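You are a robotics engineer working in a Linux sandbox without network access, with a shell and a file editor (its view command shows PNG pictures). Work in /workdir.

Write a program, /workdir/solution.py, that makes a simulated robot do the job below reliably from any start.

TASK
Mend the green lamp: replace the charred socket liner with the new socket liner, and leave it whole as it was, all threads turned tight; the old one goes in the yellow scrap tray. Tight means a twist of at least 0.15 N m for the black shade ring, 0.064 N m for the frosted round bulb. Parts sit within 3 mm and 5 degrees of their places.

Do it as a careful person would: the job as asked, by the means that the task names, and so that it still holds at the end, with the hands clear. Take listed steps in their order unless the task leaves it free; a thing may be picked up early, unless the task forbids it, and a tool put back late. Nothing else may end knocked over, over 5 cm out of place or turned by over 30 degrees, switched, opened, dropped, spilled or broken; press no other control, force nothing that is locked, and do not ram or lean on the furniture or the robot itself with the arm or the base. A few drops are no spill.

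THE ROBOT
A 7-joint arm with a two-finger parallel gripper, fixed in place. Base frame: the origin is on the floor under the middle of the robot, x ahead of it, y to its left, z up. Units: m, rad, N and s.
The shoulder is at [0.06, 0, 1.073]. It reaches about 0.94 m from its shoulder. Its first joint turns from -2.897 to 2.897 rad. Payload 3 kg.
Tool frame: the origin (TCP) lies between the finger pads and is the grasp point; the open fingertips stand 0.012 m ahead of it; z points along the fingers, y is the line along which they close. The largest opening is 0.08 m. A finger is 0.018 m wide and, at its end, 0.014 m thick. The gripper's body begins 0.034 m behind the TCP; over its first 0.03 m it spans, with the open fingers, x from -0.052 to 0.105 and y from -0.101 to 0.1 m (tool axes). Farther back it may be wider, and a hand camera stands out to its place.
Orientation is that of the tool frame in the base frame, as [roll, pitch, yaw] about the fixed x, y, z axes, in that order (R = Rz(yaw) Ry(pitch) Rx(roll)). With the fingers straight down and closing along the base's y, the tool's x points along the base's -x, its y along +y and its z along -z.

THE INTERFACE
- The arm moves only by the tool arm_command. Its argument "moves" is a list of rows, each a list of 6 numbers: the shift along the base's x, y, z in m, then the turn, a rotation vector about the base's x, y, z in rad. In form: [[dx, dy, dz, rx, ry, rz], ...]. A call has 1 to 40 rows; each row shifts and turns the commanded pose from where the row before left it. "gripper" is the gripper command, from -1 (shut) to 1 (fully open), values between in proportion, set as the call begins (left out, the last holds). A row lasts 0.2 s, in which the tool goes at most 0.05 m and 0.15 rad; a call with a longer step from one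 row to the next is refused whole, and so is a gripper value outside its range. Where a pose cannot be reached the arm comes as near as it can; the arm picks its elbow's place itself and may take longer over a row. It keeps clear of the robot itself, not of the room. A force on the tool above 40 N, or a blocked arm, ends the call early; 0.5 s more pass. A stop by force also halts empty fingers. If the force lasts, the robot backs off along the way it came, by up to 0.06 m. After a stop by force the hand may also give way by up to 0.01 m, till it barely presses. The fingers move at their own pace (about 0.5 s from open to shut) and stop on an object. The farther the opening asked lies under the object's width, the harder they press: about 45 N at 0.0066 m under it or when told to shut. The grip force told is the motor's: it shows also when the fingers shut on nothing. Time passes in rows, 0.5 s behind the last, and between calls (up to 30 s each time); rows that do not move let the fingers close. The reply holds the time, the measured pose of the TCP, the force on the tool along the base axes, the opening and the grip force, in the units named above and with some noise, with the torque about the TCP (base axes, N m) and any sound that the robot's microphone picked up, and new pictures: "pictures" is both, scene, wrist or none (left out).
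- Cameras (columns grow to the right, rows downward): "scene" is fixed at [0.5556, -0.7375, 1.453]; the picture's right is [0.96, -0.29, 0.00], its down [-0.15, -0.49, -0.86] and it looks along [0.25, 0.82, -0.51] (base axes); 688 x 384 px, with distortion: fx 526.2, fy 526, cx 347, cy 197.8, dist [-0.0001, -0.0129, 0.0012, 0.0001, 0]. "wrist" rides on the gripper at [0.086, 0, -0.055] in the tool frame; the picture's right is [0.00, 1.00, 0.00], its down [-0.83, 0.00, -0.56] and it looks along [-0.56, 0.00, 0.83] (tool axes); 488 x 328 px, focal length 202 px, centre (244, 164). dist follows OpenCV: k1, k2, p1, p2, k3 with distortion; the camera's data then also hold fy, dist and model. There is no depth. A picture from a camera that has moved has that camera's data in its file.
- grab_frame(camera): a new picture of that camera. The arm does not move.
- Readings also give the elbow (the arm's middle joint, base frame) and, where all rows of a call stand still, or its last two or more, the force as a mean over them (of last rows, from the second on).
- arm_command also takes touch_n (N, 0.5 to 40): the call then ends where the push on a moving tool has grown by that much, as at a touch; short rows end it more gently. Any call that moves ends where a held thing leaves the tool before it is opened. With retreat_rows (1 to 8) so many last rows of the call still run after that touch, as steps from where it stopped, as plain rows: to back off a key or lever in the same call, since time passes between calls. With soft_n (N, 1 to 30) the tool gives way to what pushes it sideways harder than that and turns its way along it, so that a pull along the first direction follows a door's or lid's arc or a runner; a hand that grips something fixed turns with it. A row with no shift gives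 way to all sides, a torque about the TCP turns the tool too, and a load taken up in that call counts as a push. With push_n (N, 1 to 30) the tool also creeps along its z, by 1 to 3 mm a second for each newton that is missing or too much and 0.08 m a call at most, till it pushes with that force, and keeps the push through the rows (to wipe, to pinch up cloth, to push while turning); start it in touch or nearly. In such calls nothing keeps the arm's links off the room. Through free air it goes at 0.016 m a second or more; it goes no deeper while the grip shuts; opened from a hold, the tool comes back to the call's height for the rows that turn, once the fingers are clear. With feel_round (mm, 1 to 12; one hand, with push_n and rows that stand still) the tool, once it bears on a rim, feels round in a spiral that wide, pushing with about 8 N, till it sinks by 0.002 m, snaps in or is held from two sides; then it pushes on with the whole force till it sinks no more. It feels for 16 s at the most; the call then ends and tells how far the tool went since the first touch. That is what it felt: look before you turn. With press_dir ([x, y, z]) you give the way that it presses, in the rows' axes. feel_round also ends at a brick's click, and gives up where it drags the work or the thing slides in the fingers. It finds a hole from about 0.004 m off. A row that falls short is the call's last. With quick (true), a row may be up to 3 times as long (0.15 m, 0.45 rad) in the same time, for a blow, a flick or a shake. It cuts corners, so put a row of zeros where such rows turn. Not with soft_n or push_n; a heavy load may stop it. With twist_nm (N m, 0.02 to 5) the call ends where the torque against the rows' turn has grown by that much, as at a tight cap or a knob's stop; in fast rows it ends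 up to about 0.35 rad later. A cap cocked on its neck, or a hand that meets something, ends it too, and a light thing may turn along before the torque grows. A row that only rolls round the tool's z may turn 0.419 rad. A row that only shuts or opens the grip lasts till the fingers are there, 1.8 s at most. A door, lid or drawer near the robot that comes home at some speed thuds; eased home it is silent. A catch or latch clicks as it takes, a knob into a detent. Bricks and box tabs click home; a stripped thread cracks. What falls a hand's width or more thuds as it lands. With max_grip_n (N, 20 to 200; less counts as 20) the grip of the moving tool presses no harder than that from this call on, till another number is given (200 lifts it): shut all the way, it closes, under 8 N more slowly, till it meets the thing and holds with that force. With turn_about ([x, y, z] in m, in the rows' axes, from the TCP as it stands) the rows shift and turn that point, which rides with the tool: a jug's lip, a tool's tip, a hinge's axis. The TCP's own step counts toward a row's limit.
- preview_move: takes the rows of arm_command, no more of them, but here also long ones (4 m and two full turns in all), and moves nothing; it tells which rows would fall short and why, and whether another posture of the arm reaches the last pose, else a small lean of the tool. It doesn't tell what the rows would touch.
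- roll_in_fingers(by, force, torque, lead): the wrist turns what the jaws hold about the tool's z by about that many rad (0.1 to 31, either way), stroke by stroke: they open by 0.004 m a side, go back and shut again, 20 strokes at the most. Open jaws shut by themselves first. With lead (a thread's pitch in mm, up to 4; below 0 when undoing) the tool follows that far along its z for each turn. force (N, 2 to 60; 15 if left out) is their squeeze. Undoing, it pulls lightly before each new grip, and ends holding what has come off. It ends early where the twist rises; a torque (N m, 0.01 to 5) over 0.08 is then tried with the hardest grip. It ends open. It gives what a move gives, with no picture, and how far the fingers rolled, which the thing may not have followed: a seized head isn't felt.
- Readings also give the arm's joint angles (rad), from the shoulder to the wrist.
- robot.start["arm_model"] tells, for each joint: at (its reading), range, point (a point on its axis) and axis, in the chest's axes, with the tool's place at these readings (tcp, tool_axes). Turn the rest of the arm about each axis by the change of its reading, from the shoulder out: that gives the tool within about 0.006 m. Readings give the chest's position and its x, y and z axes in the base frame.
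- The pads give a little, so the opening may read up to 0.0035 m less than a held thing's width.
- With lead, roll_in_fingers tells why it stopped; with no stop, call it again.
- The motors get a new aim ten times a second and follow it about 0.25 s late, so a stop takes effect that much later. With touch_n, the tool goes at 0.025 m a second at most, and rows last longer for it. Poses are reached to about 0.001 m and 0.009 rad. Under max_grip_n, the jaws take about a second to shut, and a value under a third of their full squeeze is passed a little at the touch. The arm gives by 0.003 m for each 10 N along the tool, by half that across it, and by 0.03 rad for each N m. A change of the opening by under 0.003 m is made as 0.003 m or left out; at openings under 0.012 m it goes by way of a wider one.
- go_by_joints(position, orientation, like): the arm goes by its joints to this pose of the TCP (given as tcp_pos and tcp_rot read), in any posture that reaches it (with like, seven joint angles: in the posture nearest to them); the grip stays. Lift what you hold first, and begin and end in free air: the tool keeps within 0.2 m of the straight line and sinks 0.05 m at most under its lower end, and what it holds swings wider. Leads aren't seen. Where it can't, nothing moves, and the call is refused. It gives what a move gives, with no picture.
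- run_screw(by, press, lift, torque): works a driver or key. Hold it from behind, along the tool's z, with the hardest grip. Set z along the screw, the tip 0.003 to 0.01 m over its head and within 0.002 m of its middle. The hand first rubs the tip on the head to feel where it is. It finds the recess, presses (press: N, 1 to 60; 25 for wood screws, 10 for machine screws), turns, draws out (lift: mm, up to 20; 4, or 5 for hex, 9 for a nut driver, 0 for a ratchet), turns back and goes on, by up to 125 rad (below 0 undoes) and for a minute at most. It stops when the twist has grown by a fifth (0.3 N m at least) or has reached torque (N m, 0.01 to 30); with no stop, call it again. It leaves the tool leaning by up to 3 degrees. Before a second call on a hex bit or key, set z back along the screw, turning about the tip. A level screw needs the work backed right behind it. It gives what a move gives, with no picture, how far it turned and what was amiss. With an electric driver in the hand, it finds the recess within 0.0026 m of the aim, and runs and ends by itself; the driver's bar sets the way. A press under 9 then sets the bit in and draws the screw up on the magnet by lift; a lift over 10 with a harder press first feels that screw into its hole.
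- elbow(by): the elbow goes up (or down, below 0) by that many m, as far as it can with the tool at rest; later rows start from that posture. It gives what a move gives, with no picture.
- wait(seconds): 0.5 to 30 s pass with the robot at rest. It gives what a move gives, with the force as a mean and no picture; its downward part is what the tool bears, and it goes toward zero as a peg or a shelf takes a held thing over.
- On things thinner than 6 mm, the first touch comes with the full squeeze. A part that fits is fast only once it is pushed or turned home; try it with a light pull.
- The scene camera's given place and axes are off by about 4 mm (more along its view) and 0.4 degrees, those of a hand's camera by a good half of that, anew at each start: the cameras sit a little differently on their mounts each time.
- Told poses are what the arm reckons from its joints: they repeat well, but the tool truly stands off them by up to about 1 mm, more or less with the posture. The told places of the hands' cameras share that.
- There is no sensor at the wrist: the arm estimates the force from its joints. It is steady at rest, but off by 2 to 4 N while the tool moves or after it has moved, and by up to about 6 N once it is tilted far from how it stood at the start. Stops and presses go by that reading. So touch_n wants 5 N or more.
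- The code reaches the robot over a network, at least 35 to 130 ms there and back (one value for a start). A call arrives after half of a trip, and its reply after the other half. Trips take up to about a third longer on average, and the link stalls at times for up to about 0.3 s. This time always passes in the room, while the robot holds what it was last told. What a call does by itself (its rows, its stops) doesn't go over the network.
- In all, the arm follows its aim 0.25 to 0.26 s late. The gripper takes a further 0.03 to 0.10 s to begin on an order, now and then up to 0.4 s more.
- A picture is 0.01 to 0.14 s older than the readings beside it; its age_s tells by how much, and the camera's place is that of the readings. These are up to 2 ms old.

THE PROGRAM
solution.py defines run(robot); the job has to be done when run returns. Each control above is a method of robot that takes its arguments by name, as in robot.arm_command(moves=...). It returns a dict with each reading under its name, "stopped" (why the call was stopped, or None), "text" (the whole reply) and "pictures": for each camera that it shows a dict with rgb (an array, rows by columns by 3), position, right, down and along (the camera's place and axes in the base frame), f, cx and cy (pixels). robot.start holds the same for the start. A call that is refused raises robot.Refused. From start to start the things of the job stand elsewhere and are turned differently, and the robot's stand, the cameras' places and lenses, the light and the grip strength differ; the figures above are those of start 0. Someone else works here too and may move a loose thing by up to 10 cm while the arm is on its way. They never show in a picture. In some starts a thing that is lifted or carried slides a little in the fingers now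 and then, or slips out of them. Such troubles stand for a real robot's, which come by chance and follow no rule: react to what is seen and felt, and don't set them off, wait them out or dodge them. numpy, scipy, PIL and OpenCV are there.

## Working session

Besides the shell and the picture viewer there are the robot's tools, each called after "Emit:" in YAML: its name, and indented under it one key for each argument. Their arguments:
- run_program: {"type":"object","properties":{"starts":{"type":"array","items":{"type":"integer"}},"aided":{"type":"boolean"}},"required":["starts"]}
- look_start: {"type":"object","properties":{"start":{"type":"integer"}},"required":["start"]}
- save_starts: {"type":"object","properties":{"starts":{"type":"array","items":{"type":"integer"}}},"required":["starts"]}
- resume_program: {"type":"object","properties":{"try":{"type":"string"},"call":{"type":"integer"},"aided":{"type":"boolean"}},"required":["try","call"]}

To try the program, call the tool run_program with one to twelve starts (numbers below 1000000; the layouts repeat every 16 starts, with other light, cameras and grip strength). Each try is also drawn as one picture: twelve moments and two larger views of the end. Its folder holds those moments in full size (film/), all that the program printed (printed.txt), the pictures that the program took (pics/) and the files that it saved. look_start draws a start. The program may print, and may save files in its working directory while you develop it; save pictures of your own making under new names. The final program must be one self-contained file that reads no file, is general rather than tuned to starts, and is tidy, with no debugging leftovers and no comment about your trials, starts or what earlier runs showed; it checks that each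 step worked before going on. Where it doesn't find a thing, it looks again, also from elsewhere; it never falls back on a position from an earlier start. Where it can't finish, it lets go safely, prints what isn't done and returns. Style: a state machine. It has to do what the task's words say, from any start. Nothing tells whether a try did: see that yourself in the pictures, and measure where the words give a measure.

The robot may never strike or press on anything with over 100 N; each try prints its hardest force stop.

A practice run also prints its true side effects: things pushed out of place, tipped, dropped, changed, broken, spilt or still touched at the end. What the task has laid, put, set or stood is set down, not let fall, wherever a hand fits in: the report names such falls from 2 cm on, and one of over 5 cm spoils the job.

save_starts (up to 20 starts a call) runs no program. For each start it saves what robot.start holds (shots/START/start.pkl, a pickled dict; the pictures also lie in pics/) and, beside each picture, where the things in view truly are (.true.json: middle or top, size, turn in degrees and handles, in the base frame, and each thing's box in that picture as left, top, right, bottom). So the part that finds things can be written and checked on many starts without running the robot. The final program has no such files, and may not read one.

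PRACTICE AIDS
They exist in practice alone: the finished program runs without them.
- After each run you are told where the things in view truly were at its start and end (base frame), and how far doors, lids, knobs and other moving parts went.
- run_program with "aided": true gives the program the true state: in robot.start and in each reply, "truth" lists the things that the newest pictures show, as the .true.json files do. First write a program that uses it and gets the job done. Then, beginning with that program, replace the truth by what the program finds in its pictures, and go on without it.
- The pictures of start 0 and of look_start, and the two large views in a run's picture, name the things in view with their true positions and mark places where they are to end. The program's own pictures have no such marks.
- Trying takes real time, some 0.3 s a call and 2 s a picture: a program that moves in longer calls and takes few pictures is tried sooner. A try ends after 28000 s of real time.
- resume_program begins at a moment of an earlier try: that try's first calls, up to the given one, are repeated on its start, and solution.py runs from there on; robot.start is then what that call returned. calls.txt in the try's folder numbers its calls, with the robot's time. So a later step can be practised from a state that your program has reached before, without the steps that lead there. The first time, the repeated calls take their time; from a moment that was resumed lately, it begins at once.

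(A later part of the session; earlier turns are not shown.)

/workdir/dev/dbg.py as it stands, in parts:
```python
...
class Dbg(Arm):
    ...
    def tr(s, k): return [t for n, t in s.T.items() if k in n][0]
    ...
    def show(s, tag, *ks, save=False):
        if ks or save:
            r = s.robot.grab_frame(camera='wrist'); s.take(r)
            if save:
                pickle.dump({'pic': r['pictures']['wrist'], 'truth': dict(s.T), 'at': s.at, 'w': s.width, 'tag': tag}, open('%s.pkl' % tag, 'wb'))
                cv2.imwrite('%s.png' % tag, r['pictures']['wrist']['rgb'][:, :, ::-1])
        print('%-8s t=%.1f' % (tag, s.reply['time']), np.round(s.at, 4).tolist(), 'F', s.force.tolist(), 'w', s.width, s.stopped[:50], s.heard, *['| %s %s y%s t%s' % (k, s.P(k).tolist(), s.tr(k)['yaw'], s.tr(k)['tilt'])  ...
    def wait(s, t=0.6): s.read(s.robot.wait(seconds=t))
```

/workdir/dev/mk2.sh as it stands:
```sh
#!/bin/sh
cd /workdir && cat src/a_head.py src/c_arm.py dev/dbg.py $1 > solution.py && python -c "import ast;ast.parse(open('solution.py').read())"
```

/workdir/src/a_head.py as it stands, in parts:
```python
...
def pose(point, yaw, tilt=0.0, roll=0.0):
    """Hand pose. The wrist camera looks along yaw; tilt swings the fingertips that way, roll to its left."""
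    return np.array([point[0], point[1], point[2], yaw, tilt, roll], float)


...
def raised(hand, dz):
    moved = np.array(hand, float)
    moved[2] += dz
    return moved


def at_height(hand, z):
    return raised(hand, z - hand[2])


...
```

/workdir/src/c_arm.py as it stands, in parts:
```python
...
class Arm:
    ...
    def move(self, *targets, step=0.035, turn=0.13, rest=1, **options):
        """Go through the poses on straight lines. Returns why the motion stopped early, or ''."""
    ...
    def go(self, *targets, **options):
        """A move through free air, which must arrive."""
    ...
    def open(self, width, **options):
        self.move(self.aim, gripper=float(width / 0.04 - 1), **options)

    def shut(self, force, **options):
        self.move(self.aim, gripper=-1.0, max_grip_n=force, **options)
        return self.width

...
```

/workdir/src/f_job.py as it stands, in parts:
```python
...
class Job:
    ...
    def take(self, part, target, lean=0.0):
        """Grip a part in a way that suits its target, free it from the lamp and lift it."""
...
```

Emit:
resume_program:
  try: "030_start28"
  call: 122
  aided: true

```text
start 28: the program ran to its end; ended at 390 s after 42 calls; force stops 0; side effects: none; picture: runs/031_start28/film.png
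truly, at the start (base frame, m): new socket liner middle [0.559, 0.532, 0.768], turned -70.0 degrees; green enamel shade middle [0.742, 0.403, 0.831], turned -45.0 degrees; opal lamp dome middle [0.742, 0.403, 0.886], turned -45.0 degrees; yellow scrap tray top [0.89, 0.242, 0.755], turned 45.0 degrees
truly, at the end (base frame, m): new socket liner middle [0.743, 0.403, 0.822], turned -70.0 degrees; green enamel shade middle [0.743, 0.403, 0.831], turned -66.0 degrees; opal lamp dome middle [0.682, 0.54, 0.798], turned -45.0 degrees; brass socket shell middle [0.743, 0.403, 0.825], turned -66.0 degrees; black shade ring middle [0.743, 0.403, 0.827], turned -74.0 degrees; frosted round bulb middle [0.805, 0.305, 0.789], turned 135.0 degrees; charred socket liner middle [0.89, 0.241, 0.772], turned -45.0 degrees; yellow scrap tray top [0.89, 0.242, 0.755], turned 45.0 degrees; green lamp base middle [0.743, 0.403, 0.795], turned -45.0 degrees; lamp repair board middle [0.788, 0.463, 0.754], turned -45.0 degrees; brown lamp plug middle [0.887, 0.388, 0.758], turned 45.0 degrees; brown lamp cord middle [0.933, 0.371, 0.754]; yellow scrap tray middle [0.89, 0.242, 0.762], turned -45.0 degrees
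ap | shell [0.743, 0.403, 0.825] y-45.0 t0
relax    t=309.6 [0.7427, 0.4031, 0.8336, 0.6546, -0.002, 0.0056] F [1.9, 3.0, 1.3] w 0.0485   | shell [0.743, 0.403, 0.825] y-45.0 t0
open     t=311.6 [0.7429, 0.4022, 0.8361, 0.6546, -0.007, -0.0016] F [-0.4, -0.5, -1.0] w 0.0596   | shell [0.743, 0.403, 0.825] y-45.0 t0 | ring [0.743, 0.403, 0.827] y-45.0 t0 | base [0.743, 0.403, 0.795] y-45.0 t0
['fingers rolled: 0.035', 'strokes: 2', 'stopped: the twist at the wrist rose to the torque asked for'] the twist at the wrist rose to the torque asked for
roll 0.16 t=337.1 [0.7429, 0.4033, 0.8422, 0.4956, -0.003, 0.0036] F [1.1, -0.2, 1.9] w 0.0798 the twist at the wrist rose to the torque asked fo  | shell [0.743, 0.403, 0.825] y-54.0 t0 | ring [0.743, 0.403, 0.827] y-57.0 t0 | base [0.743, 0.403, 0.795] y-45.0 t0
['fingers rolled: 0.017', 'strokes: 2', 'stopped: the twist at the wrist rose to the torque asked for'] the twist at the wrist rose to the torque asked for
roll 0.19 t=349.9 [0.743, 0.4033, 0.8423, 0.4116, -0.004, -0.0006] F [-0.6, 0.3, 2.0] w 0.0733 the twist at the wrist rose to the torque asked fo  | shell [0.743, 0.403, 0.825] y-56.0 t0 | ring [0.743, 0.403, 0.827] y-59.0 t0 | base [0.743, 0.403, 0.795] y-45.0 t0
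['fingers rolled: 0.035', 'strokes: 2', 'stopped: the twist at the wrist rose to the torque asked for'] the twist at the wrist rose to the torque asked for
roll 0.22 t=363.7 [0.743, 0.4032, 0.8423, 0.1626, -0.002, -0.0006] F [-1.1, 2.2, 0.6] w 0.0735 the twist at the wrist rose to the torque asked fo  | shell [0.743, 0.403, 0.825] y-61.0 t0 | ring [0.743, 0.403, 0.827] y-67.0 t0 | base [0.743, 0.403, 0.795] y-45.0 t0
['fingers rolled: 0.035', 'strokes: 2', 'stopped: the twist at the wrist rose to the torque asked for'] the twist at the wrist rose to the torque asked for
roll 0.26 t=376.5 [0.743, 0.4032, 0.8423, 0.0946, -0.002, -0.0004] F [-0.8, 0.1, 0.8] w 0.0714 the twist at the wrist rose to the torque asked fo  | shell [0.743, 0.403, 0.825] y-63.0 t0 | ring [0.743, 0.403, 0.827] y-70.0 t0 | base [0.743, 0.403, 0.795] y-45.0 t0
['fingers rolled: 0.017', 'strokes: 2', 'stopped: the twist at the wrist rose to the torque asked for'] the twist at the wrist rose to the torque asked for
roll 0.32 t=389.7 [0.7429, 0.4032, 0.8423, 0.0156, -0.003, 0.0016] F [-1.1, 1.5, 1.2] w 0.0714 the twist at the wrist rose to the torque asked fo  | shell [0.743, 0.403, 0.825] y-66.0 t0 | ring [0.743, 0.403, 0.827] y-74.0 t0 | base [0.743, 0.403, 0.795] y-45.0 t0
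```

```bash
cd /workdir && cut -c1-200 runs/031_start28/printed.txt | head -18
```

```text
start    t=289.9 [0.7429, 0.4027, 0.8348, 0.6546, -0.004, 0.0036] F [-1.8, 2.0, 0.4] w 0.0603   | shell [0.743, 0.403, 0.826] y-45.0 t0 | base [0.743, 0.403, 0.795] y-45.0 t0
shut 39.7 t=291.6 [0.7424, 0.4027, 0.8348, 0.6546, -0.004, 0.0036] F [-1.5, 1.6, 0.5] w 0.0487  
d1 M[0.01, -0.33, 0.17] t=293.0 [0.7425, 0.4027, 0.8348, 0.6546, -0.004, 0.0036] F [-1.4, 1.3, 2.9] w 0.0487   | shell [0.743, 0.403, 0.826] y-45.0 t0
d2 M[0.0, -0.32, 0.18] t=294.4 [0.7426, 0.4028, 0.8348, 0.6546, -0.004, 0.0036] F [-2.0, 0.9, 4.7] w 0.0487   | shell [0.743, 0.403, 0.826] y-45.0 t0
d3 M[-0.01, -0.31, 0.17] t=295.9 [0.7427, 0.4029, 0.8347, 0.6546, -0.004, 0.0036] F [-2.4, 0.8, 6.3] w 0.0485   | shell [0.743, 0.403, 0.826] y-45.0 t0
d4 M[0.02, -0.3, 0.17] t=297.3 [0.7427, 0.4028, 0.8347, 0.6546, -0.002, 0.0036] F [-2.2, 2.0, 7.3] w 0.0485   | shell [0.743, 0.403, 0.826] y-45.0 t0
d5 M[0.02, -0.31, 0.17] t=298.7 [0.7427, 0.4028, 0.8347, 0.6546, -0.002, 0.0036] F [-2.3, 1.9, 7.3] w 0.0485   | shell [0.743, 0.403, 0.826] y-45.0 t0
d6 M[0.0, -0.27, 0.17] t=300.1 [0.7428, 0.4029, 0.8347, 0.6546, -0.002, 0.0036] F [-3.3, 1.4, 10.5] w 0.0485   | shell [0.743, 0.403, 0.826] y-45.0 t0
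d7 M[0.01, -0.28, 0.17] t=301.5 [0.7429, 0.4029, 0.8347, 0.6546, -0.002, 0.0036] F [-3.4, 1.5, 10.4] w 0.0485   | shell [0.743, 0.403, 0.826] y-45.0 t0
d8 M[-0.01, -0.28, 0.18] t=302.9 [0.7429, 0.403, 0.8346, 0.6546, -0.0, 0.0036] F [-4.0, 1.2, 12.0] w 0.0485   | shell [0.743, 0.403, 0.826] y-45.0 t0
d9 M[-0.02, -0.25, 0.17] t=304.3 [0.743, 0.403, 0.8346, 0.6546, -0.0, 0.0036] F [-4.6, 0.9, 13.7] w 0.0485   | shell [0.743, 0.403, 0.826] y-45.0 t0
d10 M[-0.03, -0.24, 0.17] t=305.8 [0.7431, 0.4031, 0.8346, 0.6546, -0.0, 0.0036] F [-5.4, 0.5, 15.4] w 0.0485   | shell [0.743, 0.403, 0.826] y-45.0 t0
d11 M[-0.03, -0.22, 0.17] t=307.2 [0.7432, 0.4032, 0.8345, 0.6546, -0.0, 0.0056] F [-6.1, 0.0, 17.1] w 0.0485   | shell [0.743, 0.403, 0.826] y-45.0 t0
d12 M[-0.15, -0.11, -0.01] t=308.6 [0.7427, 0.4031, 0.8335, 0.6546, -0.002, 0.0036] F [-7.9, -2.0, 18.3] w 0.0485  heard: snap | shell [0.743, 0.403, 0.825] y-45.0 t0
relax    t=309.6 [0.7427, 0.4031, 0.8336, 0.6546, -0.002, 0.0056] F [1.9, 3.0, 1.3] w 0.0485   | shell [0.743, 0.403, 0.825] y-45.0 t0
open     t=311.6 [0.7429, 0.4022, 0.8361, 0.6546, -0.007, -0.0016] F [-0.4, -0.5, -1.0] w 0.0596   | shell [0.743, 0.403, 0.825] y-45.0 t0 | ring [0.743, 0.403, 0.827] y-45.0 t0 | base [0.743, 0.403, 
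['fingers rolled: 0.035', 'strokes: 2', 'stopped: the twist at the wrist rose to the torque asked for'] the twist at the wrist rose to the torque asked for
roll 0.16 t=337.1 [0.7429, 0.4033, 0.8422, 0.4956, -0.003, 0.0036] F [1.1, -0.2, 1.9] w 0.0798 the twist at the wrist rose to the torque asked fo  | shell [0.743, 0.403, 0.825] y-54.0 t0 | ring [0.743
```

```bash
cd /workdir && cat > dev/e23.py <<'E'
def run(robot):
    a = Dbg(robot); a.wait(); h = a.aim.copy()
    def yaws():
        r = robot.grab_frame(camera='wrist'); a.take(r); b, s, g = (a.tr(k)['yaw'] for k in ('base', 'shell', 'ring')); return 'base %d shell %d ring-shell %d' % (b, s, (g - s + 180) % 360 - 180)
    def series(n, d):
        m = []
        for k in range(n): a.move(pose(a.aim, a.aim[3] - d), rest=2); m.append((a.reply['moment'][2], a.at[3] - a.aim[3]))
        m = np.array(m); return 'Mz %.3f sd %.3f lag %.4f sd %.4f' % (m[:, 0].mean(), m[:, 0].std(), m[:, 1].mean(), m[:, 1].std()), m[:, 0].tolist()
    print('free', *series(24, 0.02)); a.go(h)
    a.shut(200); print(yaws())
    for k in range(4): print('held', *series(6, 0.02), yaws())
    for turn in (0.03, 0.06, 0.12):
        for tq in (0.3, 0.45):
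            a.open(0.06); a.go(h); a.shut(200); y = a.at[3]
            why = a.move(pose(a.aim, a.aim[3] - 0.5), turn=turn, twist_nm=tq, rest=0)
            print(turn, tq, round(a.at[3] - y, 3), why[:40], a.reply['moment'][2], yaws())
E
dev/mk2.sh dev/e23.py; cat runs/031_start28/calls.txt | sed -n 145,165p
```

```text
145 305.8 s grab_frame
146 307.2 s arm_command
147 307.2 s grab_frame
148 308.6 s arm_command
149 308.6 s grab_frame
150 309.6 s arm_command
151 309.6 s grab_frame
152 310.6 s arm_command
153 311.6 s arm_command
154 311.6 s grab_frame
155 337.1 s roll_in_fingers
156 337.1 s grab_frame
157 349.9 s roll_in_fingers
158 350.0 s grab_frame
159 363.7 s roll_in_fingers
160 363.8 s grab_frame
161 376.5 s roll_in_fingers
162 376.6 s grab_frame
163 389.7 s roll_in_fingers
164 389.7 s grab_frame
```

Emit:
resume_program:
  try: "031_start28"
  call: 154
  aided: true

```text
start 28: the program ran to its end; ended at 405 s after 86 calls; force stops 0; side effects: lp ring is still touched; picture: runs/032_start28/film.png
truly, at the start (base frame, m): new socket liner middle [0.559, 0.532, 0.768], turned -70.0 degrees; green enamel shade middle [0.742, 0.403, 0.831], turned -45.0 degrees; opal lamp dome middle [0.742, 0.403, 0.886], turned -45.0 degrees; yellow scrap tray top [0.89, 0.242, 0.755], turned 45.0 degrees
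truly, at the end (base frame, m): new socket liner middle [0.743, 0.403, 0.822], turned -70.0 degrees; green enamel shade middle [0.743, 0.403, 0.831], turned -88.0 degrees; opal lamp dome middle [0.682, 0.54, 0.798], turned -45.0 degrees; brass socket shell middle [0.743, 0.403, 0.825], turned -88.0 degrees; black shade ring middle [0.743, 0.403, 0.827], turned -100.0 degrees; frosted round bulb middle [0.805, 0.304, 0.789], turned 135.0 degrees; charred socket liner middle [0.89, 0.241, 0.772], turned -45.0 degrees; yellow scrap tray top [0.89, 0.242, 0.755], turned 45.0 degrees; green lamp base middle [0.743, 0.403, 0.795], turned -45.0 degrees; lamp repair board middle [0.789, 0.463, 0.754], turned -45.0 degrees; brown lamp plug middle [0.887, 0.389, 0.758], turned 45.0 degrees; brown lamp cord middle [0.933, 0.371, 0.754]; yellow scrap tray middle [0.89, 0.242, 0.762], turned -45.0 degrees
free Mz -0.010 sd 0.083 lag 0.0006 sd 0.0020 [-0.12, 0.07, 0.08, -0.02, -0.07, 0.03, -0.1, -0.15, -0.09, -0.1, -0.14, 0.0, -0.07, 0.03, 0.04, 0.02, 0.0, 0.02, -0.05, 0.1, 0.17, 0.01, -0.02, 0.12]
base -45 shell -45 ring-shell 0
held Mz 0.035 sd 0.065 lag 0.0018 sd 0.0012 [-0.05, 0.09, 0.13, -0.02, 0.07, -0.01] base -45 shell -50 ring-shell -1
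held Mz 0.012 sd 0.063 lag 0.0013 sd 0.0020 [-0.05, -0.03, -0.06, 0.11, 0.07, 0.03] base -45 shell -55 ring-shell -3
held Mz 0.090 sd 0.027 lag 0.0013 sd 0.0021 [0.06, 0.06, 0.08, 0.09, 0.12, 0.13] base -45 shell -61 ring-shell -4
held Mz 0.013 sd 0.071 lag -0.0007 sd 0.0019 [0.03, -0.08, 0.13, 0.06, 0.0, -0.06] base -45 shell -67 ring-shell -4
0.03 0.3 -0.344 stopped in row 13: the torque grew by th 0.0 base -45 shell -82 ring-shell -7
0.03 0.45 -0.066 stopped in row 3: the torque grew by the -0.14 base -45 shell -85 ring-shell -8
0.06 0.3 -0.019 stopped in row 2: the torque grew by the -0.12 base -45 shell -86 ring-shell -9
0.06 0.45 -0.043 stopped in row 3: the torque grew by the -0.19 base -45 shell -87 ring-shell -11
0.12 0.3 -0.017 stopped in row 2: the torque grew by the 0.09 base -45 shell -88 ring-shell -11
0.12 0.45 -0.037 stopped in row 2: the torque grew by the -0.07 base -45 shell -88 ring-shell -12
```

```bash
cd /workdir && cat runs/032_start28/printed.txt | cut -c1-260
```

```text
free Mz -0.010 sd 0.083 lag 0.0006 sd 0.0020 [-0.12, 0.07, 0.08, -0.02, -0.07, 0.03, -0.1, -0.15, -0.09, -0.1, -0.14, 0.0, -0.07, 0.03, 0.04, 0.02, 0.0, 0.02, -0.05, 0.1, 0.17, 0.01, -0.02, 0.12]
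base -45 shell -45 ring-shell 0
held Mz 0.035 sd 0.065 lag 0.0018 sd 0.0012 [-0.05, 0.09, 0.13, -0.02, 0.07, -0.01] base -45 shell -50 ring-shell -1
held Mz 0.012 sd 0.063 lag 0.0013 sd 0.0020 [-0.05, -0.03, -0.06, 0.11, 0.07, 0.03] base -45 shell -55 ring-shell -3
held Mz 0.090 sd 0.027 lag 0.0013 sd 0.0021 [0.06, 0.06, 0.08, 0.09, 0.12, 0.13] base -45 shell -61 ring-shell -4
held Mz 0.013 sd 0.071 lag -0.0007 sd 0.0019 [0.03, -0.08, 0.13, 0.06, 0.0, -0.06] base -45 shell -67 ring-shell -4
0.03 0.3 -0.344 stopped in row 13: the torque grew by th 0.0 base -45 shell -82 ring-shell -7
0.03 0.45 -0.066 stopped in row 3: the torque grew by the -0.14 base -45 shell -85 ring-shell -8
0.06 0.3 -0.019 stopped in row 2: the torque grew by the -0.12 base -45 shell -86 ring-shell -9
0.06 0.45 -0.043 stopped in row 3: the torque grew by the -0.19 base -45 shell -87 ring-shell -11
0.12 0.3 -0.017 stopped in row 2: the torque grew by the 0.09 base -45 shell -88 ring-shell -11
0.12 0.45 -0.037 stopped in row 2: the torque grew by the -0.07 base -45 shell -88 ring-shell -12
```

```bash
cd /workdir && cat > dev/e24.py <<'E'
def run(robot):
    a = Dbg(robot); a.wait(); h = a.aim.copy()
    def yaws():
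        r = robot.grab_frame(camera='wrist'); a.take(r); b, s, g = (a.tr(k)['yaw'] for k in ('base', 'shell', 'ring')); return 'base %d shell %d ring-shell %d' % (b, s, (g - s + 180) % 360 - 180)
    for turn, tq in ((0.06, 0.3), (0.06, 0.4), (0.1, 0.4)):
        out = []
        for k in range(8):
            a.go(pose(h, h[3] + 0.1 * k)); y = a.at[3]; why = a.move(pose(a.aim, a.aim[3] - 0.3), turn=turn, twist_nm=tq, rest=0); out.append(round(float(a.at[3] - y), 3) if why else None)
        print('free', turn, tq, out)
    a.go(pose(h, h[3] + 1.0)); a.shut(200); print(yaws())
    for k in range(14):
        y = a.at[3]; a.heard = ''
        why = a.move(pose(a.aim, a.aim[3] - 0.3), turn=0.06, twist_nm=0.4, rest=0)
        print(round(a.at[3] - y, 3), why[:40], a.reply['moment'][2], a.heard, yaws())
    a.open(0.06); a.go(raised(a.aim, 0.05))
E
dev/mk2.sh dev/e24.py
```

```text
(no output)
```

Emit:
resume_program:
  try: "031_start28"
  call: 154
  aided: true

```text
start 28: the program ran to its end; ended at 402 s after 82 calls; force stops 0; side effects: none; picture: runs/033_start28/film.png
truly, at the start (base frame, m): new socket liner middle [0.559, 0.532, 0.768], turned -70.0 degrees; green enamel shade middle [0.742, 0.403, 0.831], turned -45.0 degrees; opal lamp dome middle [0.742, 0.403, 0.886], turned -45.0 degrees; yellow scrap tray top [0.89, 0.242, 0.755], turned 45.0 degrees
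truly, at the end (base frame, m): new socket liner middle [0.743, 0.403, 0.822], turned -70.0 degrees; green enamel shade middle [0.743, 0.403, 0.831], turned -92.0 degrees; opal lamp dome middle [0.682, 0.54, 0.798], turned -45.0 degrees; brass socket shell middle [0.743, 0.403, 0.825], turned -92.0 degrees; black shade ring middle [0.743, 0.403, 0.827], turned -108.0 degrees; frosted round bulb middle [0.805, 0.305, 0.789], turned 135.0 degrees; charred socket liner middle [0.89, 0.241, 0.772], turned -45.0 degrees; yellow scrap tray top [0.89, 0.242, 0.755], turned 45.0 degrees; green lamp base middle [0.743, 0.403, 0.795], turned -45.0 degrees; lamp repair board middle [0.788, 0.463, 0.754], turned -45.0 degrees; brown lamp plug middle [0.887, 0.389, 0.758], turned 45.0 degrees; brown lamp cord middle [0.933, 0.371, 0.754]; yellow scrap tray middle [0.89, 0.242, 0.762], turned -45.0 degrees
free 0.06 0.3 [None, None, -0.145, None, None, None, None, None]
free 0.06 0.4 [None, None, None, None, None, None, None, None]
free 0.1 0.4 [None, None, None, None, None, None, None, None]
base -45 shell -45 ring-shell 0
-0.293  0.11  base -45 shell -53 ring-shell -6
-0.297  0.16  base -45 shell -66 ring-shell -10
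-0.304  0.13  base -45 shell -80 ring-shell -12
-0.048 stopped in row 3: the torque grew by the -0.15  base -45 shell -82 ring-shell -13
-0.023 stopped in row 3: the torque grew by the -0.08  base -45 shell -82 ring-shell -14
-0.023 stopped in row 2: the torque grew by the -0.09  base -45 shell -83 ring-shell -14
-0.017 stopped in row 3: the torque grew by the -0.13  base -45 shell -84 ring-shell -14
-0.026 stopped in row 3: the torque grew by the -0.21  base -45 shell -86 ring-shell -14
-0.023 stopped in row 3: the torque grew by the -0.03  base -45 shell -87 ring-shell -14
-0.023 stopped in row 3: the torque grew by the -0.12  base -45 shell -88 ring-shell -14
-0.022 stopped in row 3: the torque grew by the -0.03  base -45 shell -89 ring-shell -15
-0.023 stopped in row 3: the torque grew by the -0.09  base -45 shell -90 ring-shell -15
-0.019 stopped in row 2: the torque grew by the -0.05  base -45 shell -91 ring-shell -15
-0.028 stopped in row 3: the torque grew by the -0.18  base -45 shell -92 ring-shell -16
```

```bash
cd /workdir && cat > dev/e25.py <<'E'
def run(robot):
    a = Dbg(robot); a.wait(); h = a.aim.copy()
    def yaws():
        r = robot.grab_frame(camera='wrist'); a.take(r); b, s, g = (a.tr(k)['yaw'] for k in ('base', 'shell', 'ring')); return 'base %d shell %d ring-shell %d z %s' % (b, s, (g - s + 180) % 360 - 180, a.tr('shell')['foot_top_z'][0])
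    def roll(dz, tq, by=0.6):
        a.open(0.06); a.go(raised(h, dz)); t = a.reply['time']; a.roll(by=by, force=25, torque=tq)
        print('dz', dz, 'tq', tq, '%.0f s' % (a.reply['time'] - t), 'rise %.1f' % ((a.at[2] - h[2] - dz) * 1000), 'w', a.width, a.reply['text'].split('\n')[-3:], yaws())
    roll(0.004, 0.2); roll(0.004, 0.2)
    a.open(0.06); a.go(h); a.shut(200); a.heard = ''
    a.move(a.aim, rest=10, push_n=28); a.show('push_n', 'shell'); 
    a.move(at_height(a.aim, a.at[2])); a.show('relax', 'shell'); h[2] -= 0.001
    roll(0.004, 0.2); roll(0.004, 0.2); roll(0.006, 0.3); roll(0.006, 0.45); roll(0.006, 0.7)
    a.open(0.06); a.go(raised(a.aim, 0.05))
E
dev/mk2.sh dev/e25.py
```

```text
(no output)
```

Emit:
resume_program:
  try: "030_start28"
  call: 122
  aided: true

```text
start 28: the program crashed; ended at 320 s after 20 calls; force stops 0; side effects: lp shade is still touched; picture: runs/034_start28/film.png
truly, at the start (base frame, m): new socket liner middle [0.559, 0.532, 0.768], turned -70.0 degrees; green enamel shade middle [0.742, 0.403, 0.831], turned -45.0 degrees; opal lamp dome middle [0.742, 0.403, 0.886], turned -45.0 degrees; yellow scrap tray top [0.89, 0.242, 0.755], turned 45.0 degrees
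truly, at the end (base frame, m): new socket liner middle [0.743, 0.402, 0.822], turned -70.0 degrees; green enamel shade middle [0.743, 0.403, 0.831], turned -97.0 degrees; opal lamp dome middle [0.682, 0.54, 0.798], turned -45.0 degrees; brass socket shell middle [0.743, 0.403, 0.825], turned -97.0 degrees; black shade ring middle [0.743, 0.403, 0.827], turned -97.0 degrees; frosted round bulb middle [0.805, 0.305, 0.789], turned 135.0 degrees; charred socket liner middle [0.89, 0.241, 0.772], turned -45.0 degrees; yellow scrap tray top [0.89, 0.242, 0.755], turned 45.0 degrees; green lamp base middle [0.743, 0.403, 0.795], turned -45.0 degrees; lamp repair board middle [0.788, 0.463, 0.754], turned -45.0 degrees; brown lamp plug middle [0.887, 0.389, 0.758], turned 45.0 degrees; brown lamp cord middle [0.933, 0.371, 0.754]; yellow scrap tray middle [0.89, 0.242, 0.762], turned -45.0 degrees
dz 0.004 tq 0.2 6 s rise 1.1 w 0.0731 ['chest axes: [[1.0, 0.0, 0.0], [0.0, 1.0, 0.0], [0.0, 0.0, 1.0]]', 'fingers rolled: 0.593', 'strokes: 1'] base -45 shell -80 ring-shell 0 z 0.806
dz 0.004 tq 0.2 6 s rise 0.6 w 0.0729 ['chest axes: [[1.0, 0.0, 0.0001], [0.0, 1.0, 0.0], [-0.0001, 0.0, 1.0]]', 'fingers rolled: 0.593', 'strokes: 1'] base -45 shell -114 ring-shell 0 z 0.806
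push_n   t=313.6 [0.7427, 0.4033, 0.833, 0.6566, 0.003, 0.0056] F [-13.0, -4.9, 28.3] w 0.0479  heard: snap | shell [0.743, 0.403, 0.825] y-97.0 t0
relax    t=314.6 [0.7428, 0.4033, 0.833, 0.6566, 0.004, 0.0066] F [-14.2, -5.7, 30.1] w 0.0479   | shell [0.743, 0.403, 0.825] y-97.0 t0
Traceback (most recent call last):
  File "solution.py", line 266, in run
    roll(0.004, 0.2); roll(0.004, 0.2); roll(0.006, 0.3); roll(0.006, 0.45); roll(0.006, 0.7)
    ~~~~^^^^^^^^^^^^
  File "solution.py", line 260, in roll
    a.open(0.06); a.go(raised(h, dz)); t = a.reply['time']; a.roll(by=by, force=25, torque=tq)
                  ~~~~^^^^^^^^^^^^^^^
  File "solution.py", line 190, in go
    raise Setback("the arm does not reach its aim")
<run_path>.Setback: the arm does not reach its aim
```

```bash
cd /workdir && cat > dev/e25.py <<'E'
def run(robot):
    a = Dbg(robot); a.wait(); h = a.aim.copy(); h[2] = 0.8346
    def yaws():
        r = robot.grab_frame(camera='wrist'); a.take(r); b, s, g = (a.tr(k)['yaw'] for k in ('base', 'shell', 'ring')); return 'base %d shell %d ring-shell %d z %s' % (b, s, (g - s + 180) % 360 - 180, a.tr('shell')['foot_top_z'][0])
    def roll(dz, tq, by=0.6):
        a.open(0.06); a.go(raised(h, dz)); t = a.reply['time']; a.heard = ''; a.roll(by=by, force=25, torque=tq)
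        print('dz', dz, 'tq', tq, '%.0f s' % (a.reply['time'] - t), 'rise %.1f' % ((a.at[2] - h[2] - dz) * 1000), 'w', a.width, [l[-30:] for l in a.reply['text'].split('\n')[-3:]], a.heard, yaws())
    roll(0.004, 0.2); roll(0.004, 0.2); roll(0.002, 0.2); roll(0.004, 0.3); roll(0.004, 0.45); roll(0.004, 0.7); roll(0.004, 1.2)
    a.open(0.06); a.go(raised(a.aim, 0.05))
E
dev/mk2.sh dev/e25.py
```

```text
(no output)
```

Emit:
resume_program:
  try: "031_start28"
  call: 154
  aided: true

```text
start 28: the program ran to its end; ended at 453 s after 31 calls; force stops 0; side effects: none; picture: runs/035_start28/film.png
truly, at the start (base frame, m): new socket liner middle [0.559, 0.532, 0.768], turned -70.0 degrees; green enamel shade middle [0.742, 0.403, 0.831], turned -45.0 degrees; opal lamp dome middle [0.742, 0.403, 0.886], turned -45.0 degrees; yellow scrap tray top [0.89, 0.242, 0.755], turned 45.0 degrees
truly, at the end (base frame, m): new socket liner middle [0.743, 0.403, 0.822], turned -70.0 degrees; green enamel shade middle [0.743, 0.403, 0.831], turned -118.0 degrees; opal lamp dome middle [0.682, 0.54, 0.798], turned -45.0 degrees; brass socket shell middle [0.743, 0.403, 0.825], turned -118.0 degrees; black shade ring middle [0.743, 0.403, 0.827], turned -133.0 degrees; frosted round bulb middle [0.805, 0.305, 0.789], turned 135.0 degrees; charred socket liner middle [0.89, 0.241, 0.772], turned -45.0 degrees; yellow scrap tray top [0.89, 0.242, 0.755], turned 45.0 degrees; green lamp base middle [0.743, 0.403, 0.795], turned -45.0 degrees; lamp repair board middle [0.788, 0.463, 0.754], turned -45.0 degrees; brown lamp plug middle [0.887, 0.388, 0.758], turned 45.0 degrees; brown lamp cord middle [0.933, 0.371, 0.754]; yellow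 scrap tray middle [0.89, 0.242, 0.762], turned -45.0 degrees
dz 0.004 tq 0.2 14 s rise 1.1 w 0.0737 ['fingers rolled: 0.262', 'strokes: 2', 't rose to the torque asked for']  base -45 shell -50 ring-shell -5 z 0.805
dz 0.004 tq 0.2 23 s rise 3.2 w 0.0796 ['fingers rolled: 0.017', 'strokes: 2', 't rose to the torque asked for']  base -45 shell -58 ring-shell -10 z 0.805
dz 0.002 tq 0.2 25 s rise 5.4 w 0.0796 ['fingers rolled: 0.017', 'strokes: 2', 't rose to the torque asked for']  base -45 shell -67 ring-shell -10 z 0.805
dz 0.004 tq 0.3 25 s rise 3.1 w 0.0796 ['fingers rolled: 0.209', 'strokes: 2', 't rose to the torque asked for']  base -45 shell -82 ring-shell -10 z 0.805
dz 0.004 tq 0.45 12 s rise 1.2 w 0.0737 ['fingers rolled: 0.017', 'strokes: 2', 't rose to the torque asked for']  base -45 shell -86 ring-shell -14 z 0.805
dz 0.004 tq 0.7 15 s rise -0.3 w 0.0729 ['0, 1.0, 0.0], [0.0, 0.0, 1.0]]', 'fingers rolled: 0.593', 'strokes: 2']  base -45 shell -105 ring-shell -16 z 0.805
dz 0.004 tq 1.2 7 s rise 0.6 w 0.0737 ['0, 1.0, 0.0], [0.0, 0.0, 1.0]]', 'fingers rolled: 0.593', 'strokes: 1']  base -45 shell -118 ring-shell -15 z 0.805
```

```bash
cd /workdir && cat > dev/e26.py <<'E'
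def run(robot):
    a = Dbg(robot); a.wait(); h = pose(a.at[:3], 1.3)
    def yaws():
        r = robot.grab_frame(camera='wrist'); a.take(r); b, g = (a.tr(k)['yaw'] for k in ('base', 'bulb')); return 'base %d bulb %d' % (b, g)
    def roll(tq, by=1.0):
        a.go(h); t = a.reply['time']; a.heard = ''; a.roll(by=by, force=15, torque=tq, lead=2.8)
        print('tq', tq, '%.0f s' % (a.reply['time'] - t), 'rise %.1f' % ((a.at[2] - h[2]) * 1000), 'w', a.width, [l[-30:] for l in a.reply['text'].split('\n')[-3:]], a.heard, yaws())
    print(yaws())
    for tq in (0.12, 0.12, 0.12, 0.08, 0.2, 0.3): roll(tq)
    a.open(0.06); a.go(raised(a.aim, 0.05))
E
dev/mk2.sh dev/e26.py
```

```text
(no output)
```

Emit:
resume_program:
  try: "027_start16"
  call: 154
  aided: true

```text
start 16: the program ran to its end; ended at 493 s after 22 calls; force stops 0; side effects: none; picture: runs/036_start16/film.png
truly, at the start (base frame, m): new socket liner middle [0.552, 0.433, 0.768], turned 11.0 degrees; green enamel shade middle [0.636, 0.297, 0.831], turned -45.0 degrees; opal lamp dome middle [0.636, 0.297, 0.886], turned -45.0 degrees; yellow scrap tray top [0.783, 0.136, 0.755], turned 45.0 degrees; green lamp base middle [0.636, 0.297, 0.795], turned -45.0 degrees; lamp repair board middle [0.682, 0.357, 0.754], turned -45.0 degrees
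truly, at the end (base frame, m): green enamel shade middle [0.636, 0.297, 0.831], turned -54.0 degrees; opal lamp dome middle [0.681, 0.443, 0.798], turned -45.0 degrees; brass socket shell middle [0.636, 0.297, 0.825], turned -54.0 degrees; black shade ring middle [0.636, 0.297, 0.827], turned -59.0 degrees; frosted round bulb middle [0.636, 0.297, 0.861], turned 74.0 degrees; charred socket liner middle [0.785, 0.137, 0.772], turned -45.0 degrees; yellow scrap tray top [0.784, 0.136, 0.755], turned 45.0 degrees; green lamp base middle [0.636, 0.297, 0.795], turned -49.0 degrees; lamp repair board middle [0.682, 0.357, 0.754], turned -45.0 degrees; brown lamp plug middle [0.781, 0.282, 0.758], turned 45.0 degrees; brown lamp cord middle [0.827, 0.264, 0.754]; yellow scrap tray middle [0.784, 0.136, 0.762], turned -45.0 degrees
base -48 bulb 84
tq 0.12 14 s rise 0.1 w 0.066 ['fingers rolled: 0.017', 'strokes: 2', 't rose to the torque asked for']  base -48 bulb 76
tq 0.12 13 s rise 0.1 w 0.0668 ['fingers rolled: 0.035', 'strokes: 2', 't rose to the torque asked for']  base -48 bulb 75
tq 0.12 14 s rise 0.4 w 0.0668 ['fingers rolled: 0.035', 'strokes: 2', 't rose to the torque asked for']  base -48 bulb 73
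tq 0.08 13 s rise 0.5 w 0.0672 ['fingers rolled: 0.0', 'strokes: 2', 't rose to the torque asked for']  base -48 bulb 76
tq 0.2 13 s rise 0.6 w 0.0668 ['fingers rolled: 0.035', 'strokes: 2', 't rose to the torque asked for']  base -49 bulb 74
tq 0.3 14 s rise -0.3 w 0.067 ['fingers rolled: 0.035', 'strokes: 2', 't rose to the torque asked for']  base -49 bulb 74
```

```bash
cd /workdir && cat > dev/e27.py <<'E'
def run(robot):
    a = Dbg(robot); a.wait(); h = a.aim.copy()
    def yaws():
        r = robot.grab_frame(camera='wrist'); a.take(r); b, g = (a.tr(k)['yaw'] for k in ('base', 'bulb')); return 'base %d bulb %d shell %d' % (b, g, a.tr('shell')['yaw'])
    a.shut(25); print(yaws(), a.width)
    for k in range(16):
        a.move(pose(a.aim, a.aim[3] - 0.03), rest=3); print(round(a.at[3] - h[3], 3), a.reply['moment'][2], yaws())
        if a.reply['moment'][2] > 0.4: break
    a.open(0.06); a.go(raised(a.aim, 0.05))
E
dev/mk2.sh dev/e27.py; sed -n 33,38p runs/027_start16/calls.txt
```

```text
33 55.7 s arm_command
34 55.8 s grab_frame
35 57.1 s arm_command
36 60.1 s arm_command
37 128.1 s roll_in_fingers
38 129.7 s wait
```

Emit:
resume_program:
  try: "027_start16"
  call: 36
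  aided: true

```text
start 16: the program ran to its end; ended at 67 s after 7 calls; force stops 0; side effects: none; picture: runs/037_start16/film.png
truly, at the start (base frame, m): new socket liner middle [0.552, 0.433, 0.768], turned 11.0 degrees; green enamel shade middle [0.636, 0.297, 0.831], turned -45.0 degrees; opal lamp dome middle [0.636, 0.297, 0.886], turned -45.0 degrees; yellow scrap tray top [0.783, 0.136, 0.755], turned 45.0 degrees; green lamp base middle [0.636, 0.297, 0.795], turned -45.0 degrees; lamp repair board middle [0.682, 0.357, 0.754], turned -45.0 degrees
truly, at the end (base frame, m): new socket liner middle [0.552, 0.433, 0.768], turned 11.0 degrees; green enamel shade middle [0.636, 0.297, 0.831], turned -45.0 degrees; opal lamp dome middle [0.681, 0.443, 0.798], turned -45.0 degrees; brass socket shell middle [0.636, 0.297, 0.825], turned -45.0 degrees; black shade ring middle [0.636, 0.297, 0.827], turned -45.0 degrees; frosted round bulb middle [0.636, 0.297, 0.861], turned -45.0 degrees; yellow scrap tray top [0.783, 0.136, 0.755], turned 45.0 degrees; green lamp base middle [0.636, 0.297, 0.795], turned -45.0 degrees; lamp repair board middle [0.682, 0.357, 0.754], turned -45.0 degrees; brown lamp plug middle [0.781, 0.283, 0.758], turned 45.0 degrees; brown lamp cord middle [0.826, 0.265, 0.754]; yellow scrap tray middle [0.783, 0.136, 0.762], turned -45.0 degrees
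base -45 bulb -45 shell -45 0.0428
-0.007 0.52 base -45 bulb -45 shell -45
```

```bash
cd /workdir && for s in 28 19 24 20; do echo == $s; grep -E "mount|match|SEARCH|found|roll|heard" runs/030_start$s/log.txt | cut -c1-200 | head -24; grep -E "review" runs/030_start$s/log.txt | python -c "
import sys,re,numpy as np
E={}
for l in sys.stdin:
    for k,v in re.findall(r'(\w+) (\[[^\]]*\])',l): E.setdefault(k,[]).append(eval(v))
for k,v in E.items():
    v=np.array(v); print('   ',k,'xy max %.1f'%np.hypot(v[:,0],v[:,1]).max(),'z',v[:,2].min(),v[:,2].max(),end=';')
print()"; done; sed -n '/OLD_LINER_OUT/,/NEW_LINER_IN/p' runs/030_start24/log.txt | cut -c1-190
```

```text
== 28
   18   mount [-1.   2.2 -0.9 -1.5 -0.7 -0.2] lamp [0.7421 0.403  0.7504] | scrap tray [ 0.219 -0.009  0.75 ] | bulb block [ 0.114 -0.024  0.75 ] | new liner [-0.221 -0.04   0.751]
   56       match bulb 0.95 [ 0.3 -0.4 -3.4] lean 0.000
  127       #38 roll [0.7423, 0.4033, 0.883] 0.884 w 0.0649 F [-0.5, 1.5, 0.6] Mz -0.08  fingers rolled: -14.486
  146       #39 roll [0.7425, 0.4018, 0.8898] 0.883 w 0.0428 F [0.0, 0.5, -1.0] Mz -0.27 it has come off its thread and is still held fingers rolled: -3.142
  174       #56 arm_ [0.7405, 0.4032, 0.834] -2.219 w 0.0485 F [0.0, 0.4, 1.0] Mz -0.09  heard: pop
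    base xy max 0.7 z -0.6 -0.6;    dome xy max 0.8 z -1.0 -0.5;    bulb xy max 1.7 z -0.7 0.5;    shade xy max 1.4 z -1.6 -0.1;    old xy max 2.1 z -1.2 1.9;    new xy max 1.3 z -1.2 0.1;
== 19
   22   mount [ 1.1 -0.7  2.8  0.1  1.4 -0.4] lamp [0.53   0.3332 0.751 ] | scrap tray [ 0.219 -0.008  0.751] | bulb block [ 0.115 -0.024  0.75 ] | new liner [-0.085  0.052  0.752]
   59       match bulb 0.98 [-0.1 -0.2 -3.5] lean 0.000
  130       #41 roll [0.5304, 0.3331, 0.8829] 1.405 w 0.0647 F [-0.8, 0.3, -2.1] Mz -0.02  fingers rolled: -15.01
  148       #42 roll [0.5294, 0.3335, 0.8886] 1.403 w 0.0429 F [0.0, 2.5, -1.6] Mz 0.03 it has come off its thread and is still held fingers rolled: -3.142
  177       #59 arm_ [0.5298, 0.3324, 0.8348] -2.22 w 0.0488 F [-2.1, 0.6, -1.4] Mz 0.05  heard: pop
  286       #129 arm_ [0.5296, 0.3326, 0.8331] -2.491 w 0.0488 F [-9.9, -0.6, 19.7] Mz 0.15  heard: snap
  557       #259 arm_ [0.5307, 0.3336, 0.8369] 2.203 w 0.0491 F [-0.8, 2.3, -2.5] Mz 0.1 stopped in row 20: the torque grew by the amount asked; the comm
  576       #262 arm_ [0.5308, 0.3336, 0.8369] 1.66 w 0.0491 F [-1.9, 1.5, -1.7] Mz 0.08 stopped in row 26: the torque grew by the amount asked; the comm
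    base xy max 1.6 z -0.0 -0.0;    dome xy max 1.2 z -0.0 0.2;    bulb xy max 2.6 z -0.0 0.7;    shade xy max 1.7 z -1.0 0.4;    old xy max 1.6 z -0.5 0.4;    new xy max 2.1 z -0.0 1.3;
== 24
   18   mount [ 0.7  0.5 -0.6 -1.1 -0.2  0.5] lamp [0.6017 0.333  0.7494] | scrap tray [ 0.218 -0.009  0.749] | bulb block [ 0.115 -0.023  0.749] | new liner [-0.128 -0.096  0.746]
   42       match new liner 0.88 [-0.8  5.  -4.8] lean 0.003
   52       match new liner 0.86 [-1.   5.  -4.2] lean 0.003
   56       match new liner 0.69 [ 3.1  1.3 -3.8] lean 0.001
   56       match bulb 0.98 [ 0.1 -0.3 -3.8] lean 0.000
  128       #37 roll [0.6014, 0.3324, 0.8854] 1.238 w 0.0647 F [-0.6, -1.2, -1.0] Mz -0.16  fingers rolled: -14.835
  147       #38 roll [0.6017, 0.3328, 0.8919] 1.238 w 0.0429 F [-2.0, 0.7, -1.4] Mz -0.01 it has come off its thread and is still held fingers rolled: -3.142
  148       match new liner 0.79 [ 3.5  4.5 -1.7] lean 0.002
  167       match new liner 0.85 [ 0.7  1.9 -5.1] lean 0.003
  176       #56 arm_ [0.6006, 0.3335, 0.8329] -2.355 w 0.0491 F [0.1, -1.2, -0.1] Mz -0.04  heard: pop
  180       match new liner 0.88 [ 0.9  2.2 -5.4] lean 0.003
  211   SEARCH charred liner [0.602 0.333 0.859]
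  211       match charred liner 0.62 [ 0.5  0.1 -3.1] lean 0.001
  215       match charred liner 0.53 [-0.  2.  7.] lean 0.001
  218   found [0.601 0.333 0.808]
  249       match new liner 0.89 [-1.4  3.3 -6.3] lean 0.008
  355       #173 arm_ [0.602, 0.3332, 0.8323] -2.485 w 0.0488 F [-4.9, -6.6, 17.0] Mz -0.12  heard: snap
  515       #244 arm_ [0.6028, 0.3342, 0.8331] 2.349 w 0.0488 F [-1.0, -1.1, -0.8] Mz 0.07  heard: pop
  519       #247 arm_ [0.6015, 0.3334, 0.8325] 2.347 w 0.0488 F [-4.5, -4.0, 2.1] Mz -0.01 stopped in row 2: the force on the tool passed its limit at 40 N heard: snap
    base xy max 1.5 z -1.6 -1.6;    dome xy max 1.3 z -1.9 -1.6;    bulb xy max 1.5 z -1.6 0.1;    shade xy max 1.5 z -2.6 -0.8;    old xy max 1.3 z -1.6 2.9;    new xy max 1.7 z -1.7 0.0;
== 20
   21   mount [ 1.6 -1.7 -0.4  2.4  0.5  0.8] lamp [0.6359 0.5093 0.7514] | scrap tray [ 0.219 -0.01   0.751] | bulb block [ 0.113 -0.025  0.751] | new liner [-0.162 -0.025  0.752]
   58       match bulb 0.80 [ 0.2 -0.3 -3.8] lean 0.000
  130       #38 roll [0.6366, 0.5096, 0.8831] 1.222 w 0.0647 F [0.6, 0.2, 0.3] Mz -0.01  fingers rolled: -14.835
  148       #39 roll [0.6369, 0.5079, 0.8889] 1.222 w 0.0428 F [-0.7, 0.1, -1.1] Mz -0.15 it has come off its thread and is still held fingers rolled: -3.142
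  156       match bulb block 0.97 [-0.4  1.8 -3.7] lean 0.001
  179       #58 arm_ [0.636, 0.5097, 0.8354] -1.971 w 0.0487 F [1.9, -2.3, 1.4] Mz -0.06  heard: pop
  252       match new liner 0.61 [-1.4 -0.3  1.1] lean 0.003
  412       #186 arm_ [0.6372, 0.5092, 0.8349] 2.484 w 0.0596 F [0.0, -0.2, 0.5] Mz 0.06 stopped in row 13: the force on the tool changed by as much as w heard: snap
    base xy max 0.9 z 0.4 0.4;    dome xy max 0.9 z -0.0 0.7;    bulb xy max 1.3 z 0.2 1.3;    shade xy max 1.1 z -0.6 0.5;    old xy max 1.4 z -0.4 0.4;    new xy max 1.2 z -0.4 0.8;
  195 OLD_LINER_OUT #68
  198   look 20 #70 [0.601, 0.333, 0.88, 0.133, -0.002, -0.001] w 0.0359
  198     review charred liner | err base [0.5, 1.0, -1.6] old [0.5, 1.0, -1.6]
  207       #74 arm_ [0.6018, 0.3331, 0.8805] -3.009 w 0.0137 F [-0.6, 0.7, -0.8] Mz -0.12 stopped in row 5: the held thing left the tool; the commanded po
  207   SETBACK a move was stopped: stopped in row 5: the held thing left the tool; the commanded pose is now the measured one
  208       #75 wait [0.6017, 0.333, 0.8805] -3.009 w 0.0 F [-0.4, 0.5, -2.1] Mz -0.09 
  211   look 21 #78 [0.601, 0.333, 0.936, 0.133, 0.003, 0.002] w 0.0121
  211   SEARCH charred liner [0.602 0.333 0.859]
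  211       match charred liner 0.62 [ 0.5  0.1 -3.1] lean 0.001
  215   look 22 #80 [0.619, 0.365, 1.04, -0.718, -0.0, -0.001] w 0.0121
  215       match charred liner 0.53 [-0.  2.  7.] lean 0.001
  218   look 23 #82 [0.492, 0.493, 1.04, -0.716, -0.0, 0.001] w 0.0121
  218   found [0.601 0.333 0.808]
  218 OLD_LINER_OUT #82
  223   look 24 #84 [0.601, 0.333, 0.886, -0.002, -0.002, 0.002] w 0.0359
  223     review charred liner | err base [0.3, 1.0, -1.6] old [-0.7, 1.0, 2.9]
  231   look 25 #89 [0.601, 0.333, 0.886, -0.002, -0.002, 0.002] w 0.0285 grip [-1.2  0.5 25.4] [ 0.002 -0.001 -1.   ]
  231     review None | err base [0.3, 1.0, -1.6] old [-0.1, 1.2, -0.8]
  235   look 26 #91 [0.748, 0.173, 0.834, -0.002, -0.002, 0.002] w 0.0285 grip [-1.4  0.3 25.2] [ 0.002 -0.002 -1.   ]
  235     review scrap tray | err base [0.3, 1.0, -1.6] old [0.6, 1.1, -1.0]
  240       #93 arm_ [0.7466, 0.1713, 0.7793] 3.138 w 0.0285 F [-1.6, -1.4, -0.7] Mz -0.22 stopped in row 13: the force on the tool changed by as much as w
  241       #94 arm_ [0.747, 0.1713, 0.7792] 3.138 w 0.0285 F [-1.0, -1.0, 0.3] Mz -0.26 stopped in row 2: the force on the tool changed by as much as wa
  244   look 27 #97 [0.746, 0.171, 0.834, -0.004, -0.002, 0.002] w 0.0363
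  244     review charred liner | err base [0.3, 1.0, -1.6] old [0.4, 1.0, -1.2]
  244 NEW_LINER_IN #97
```

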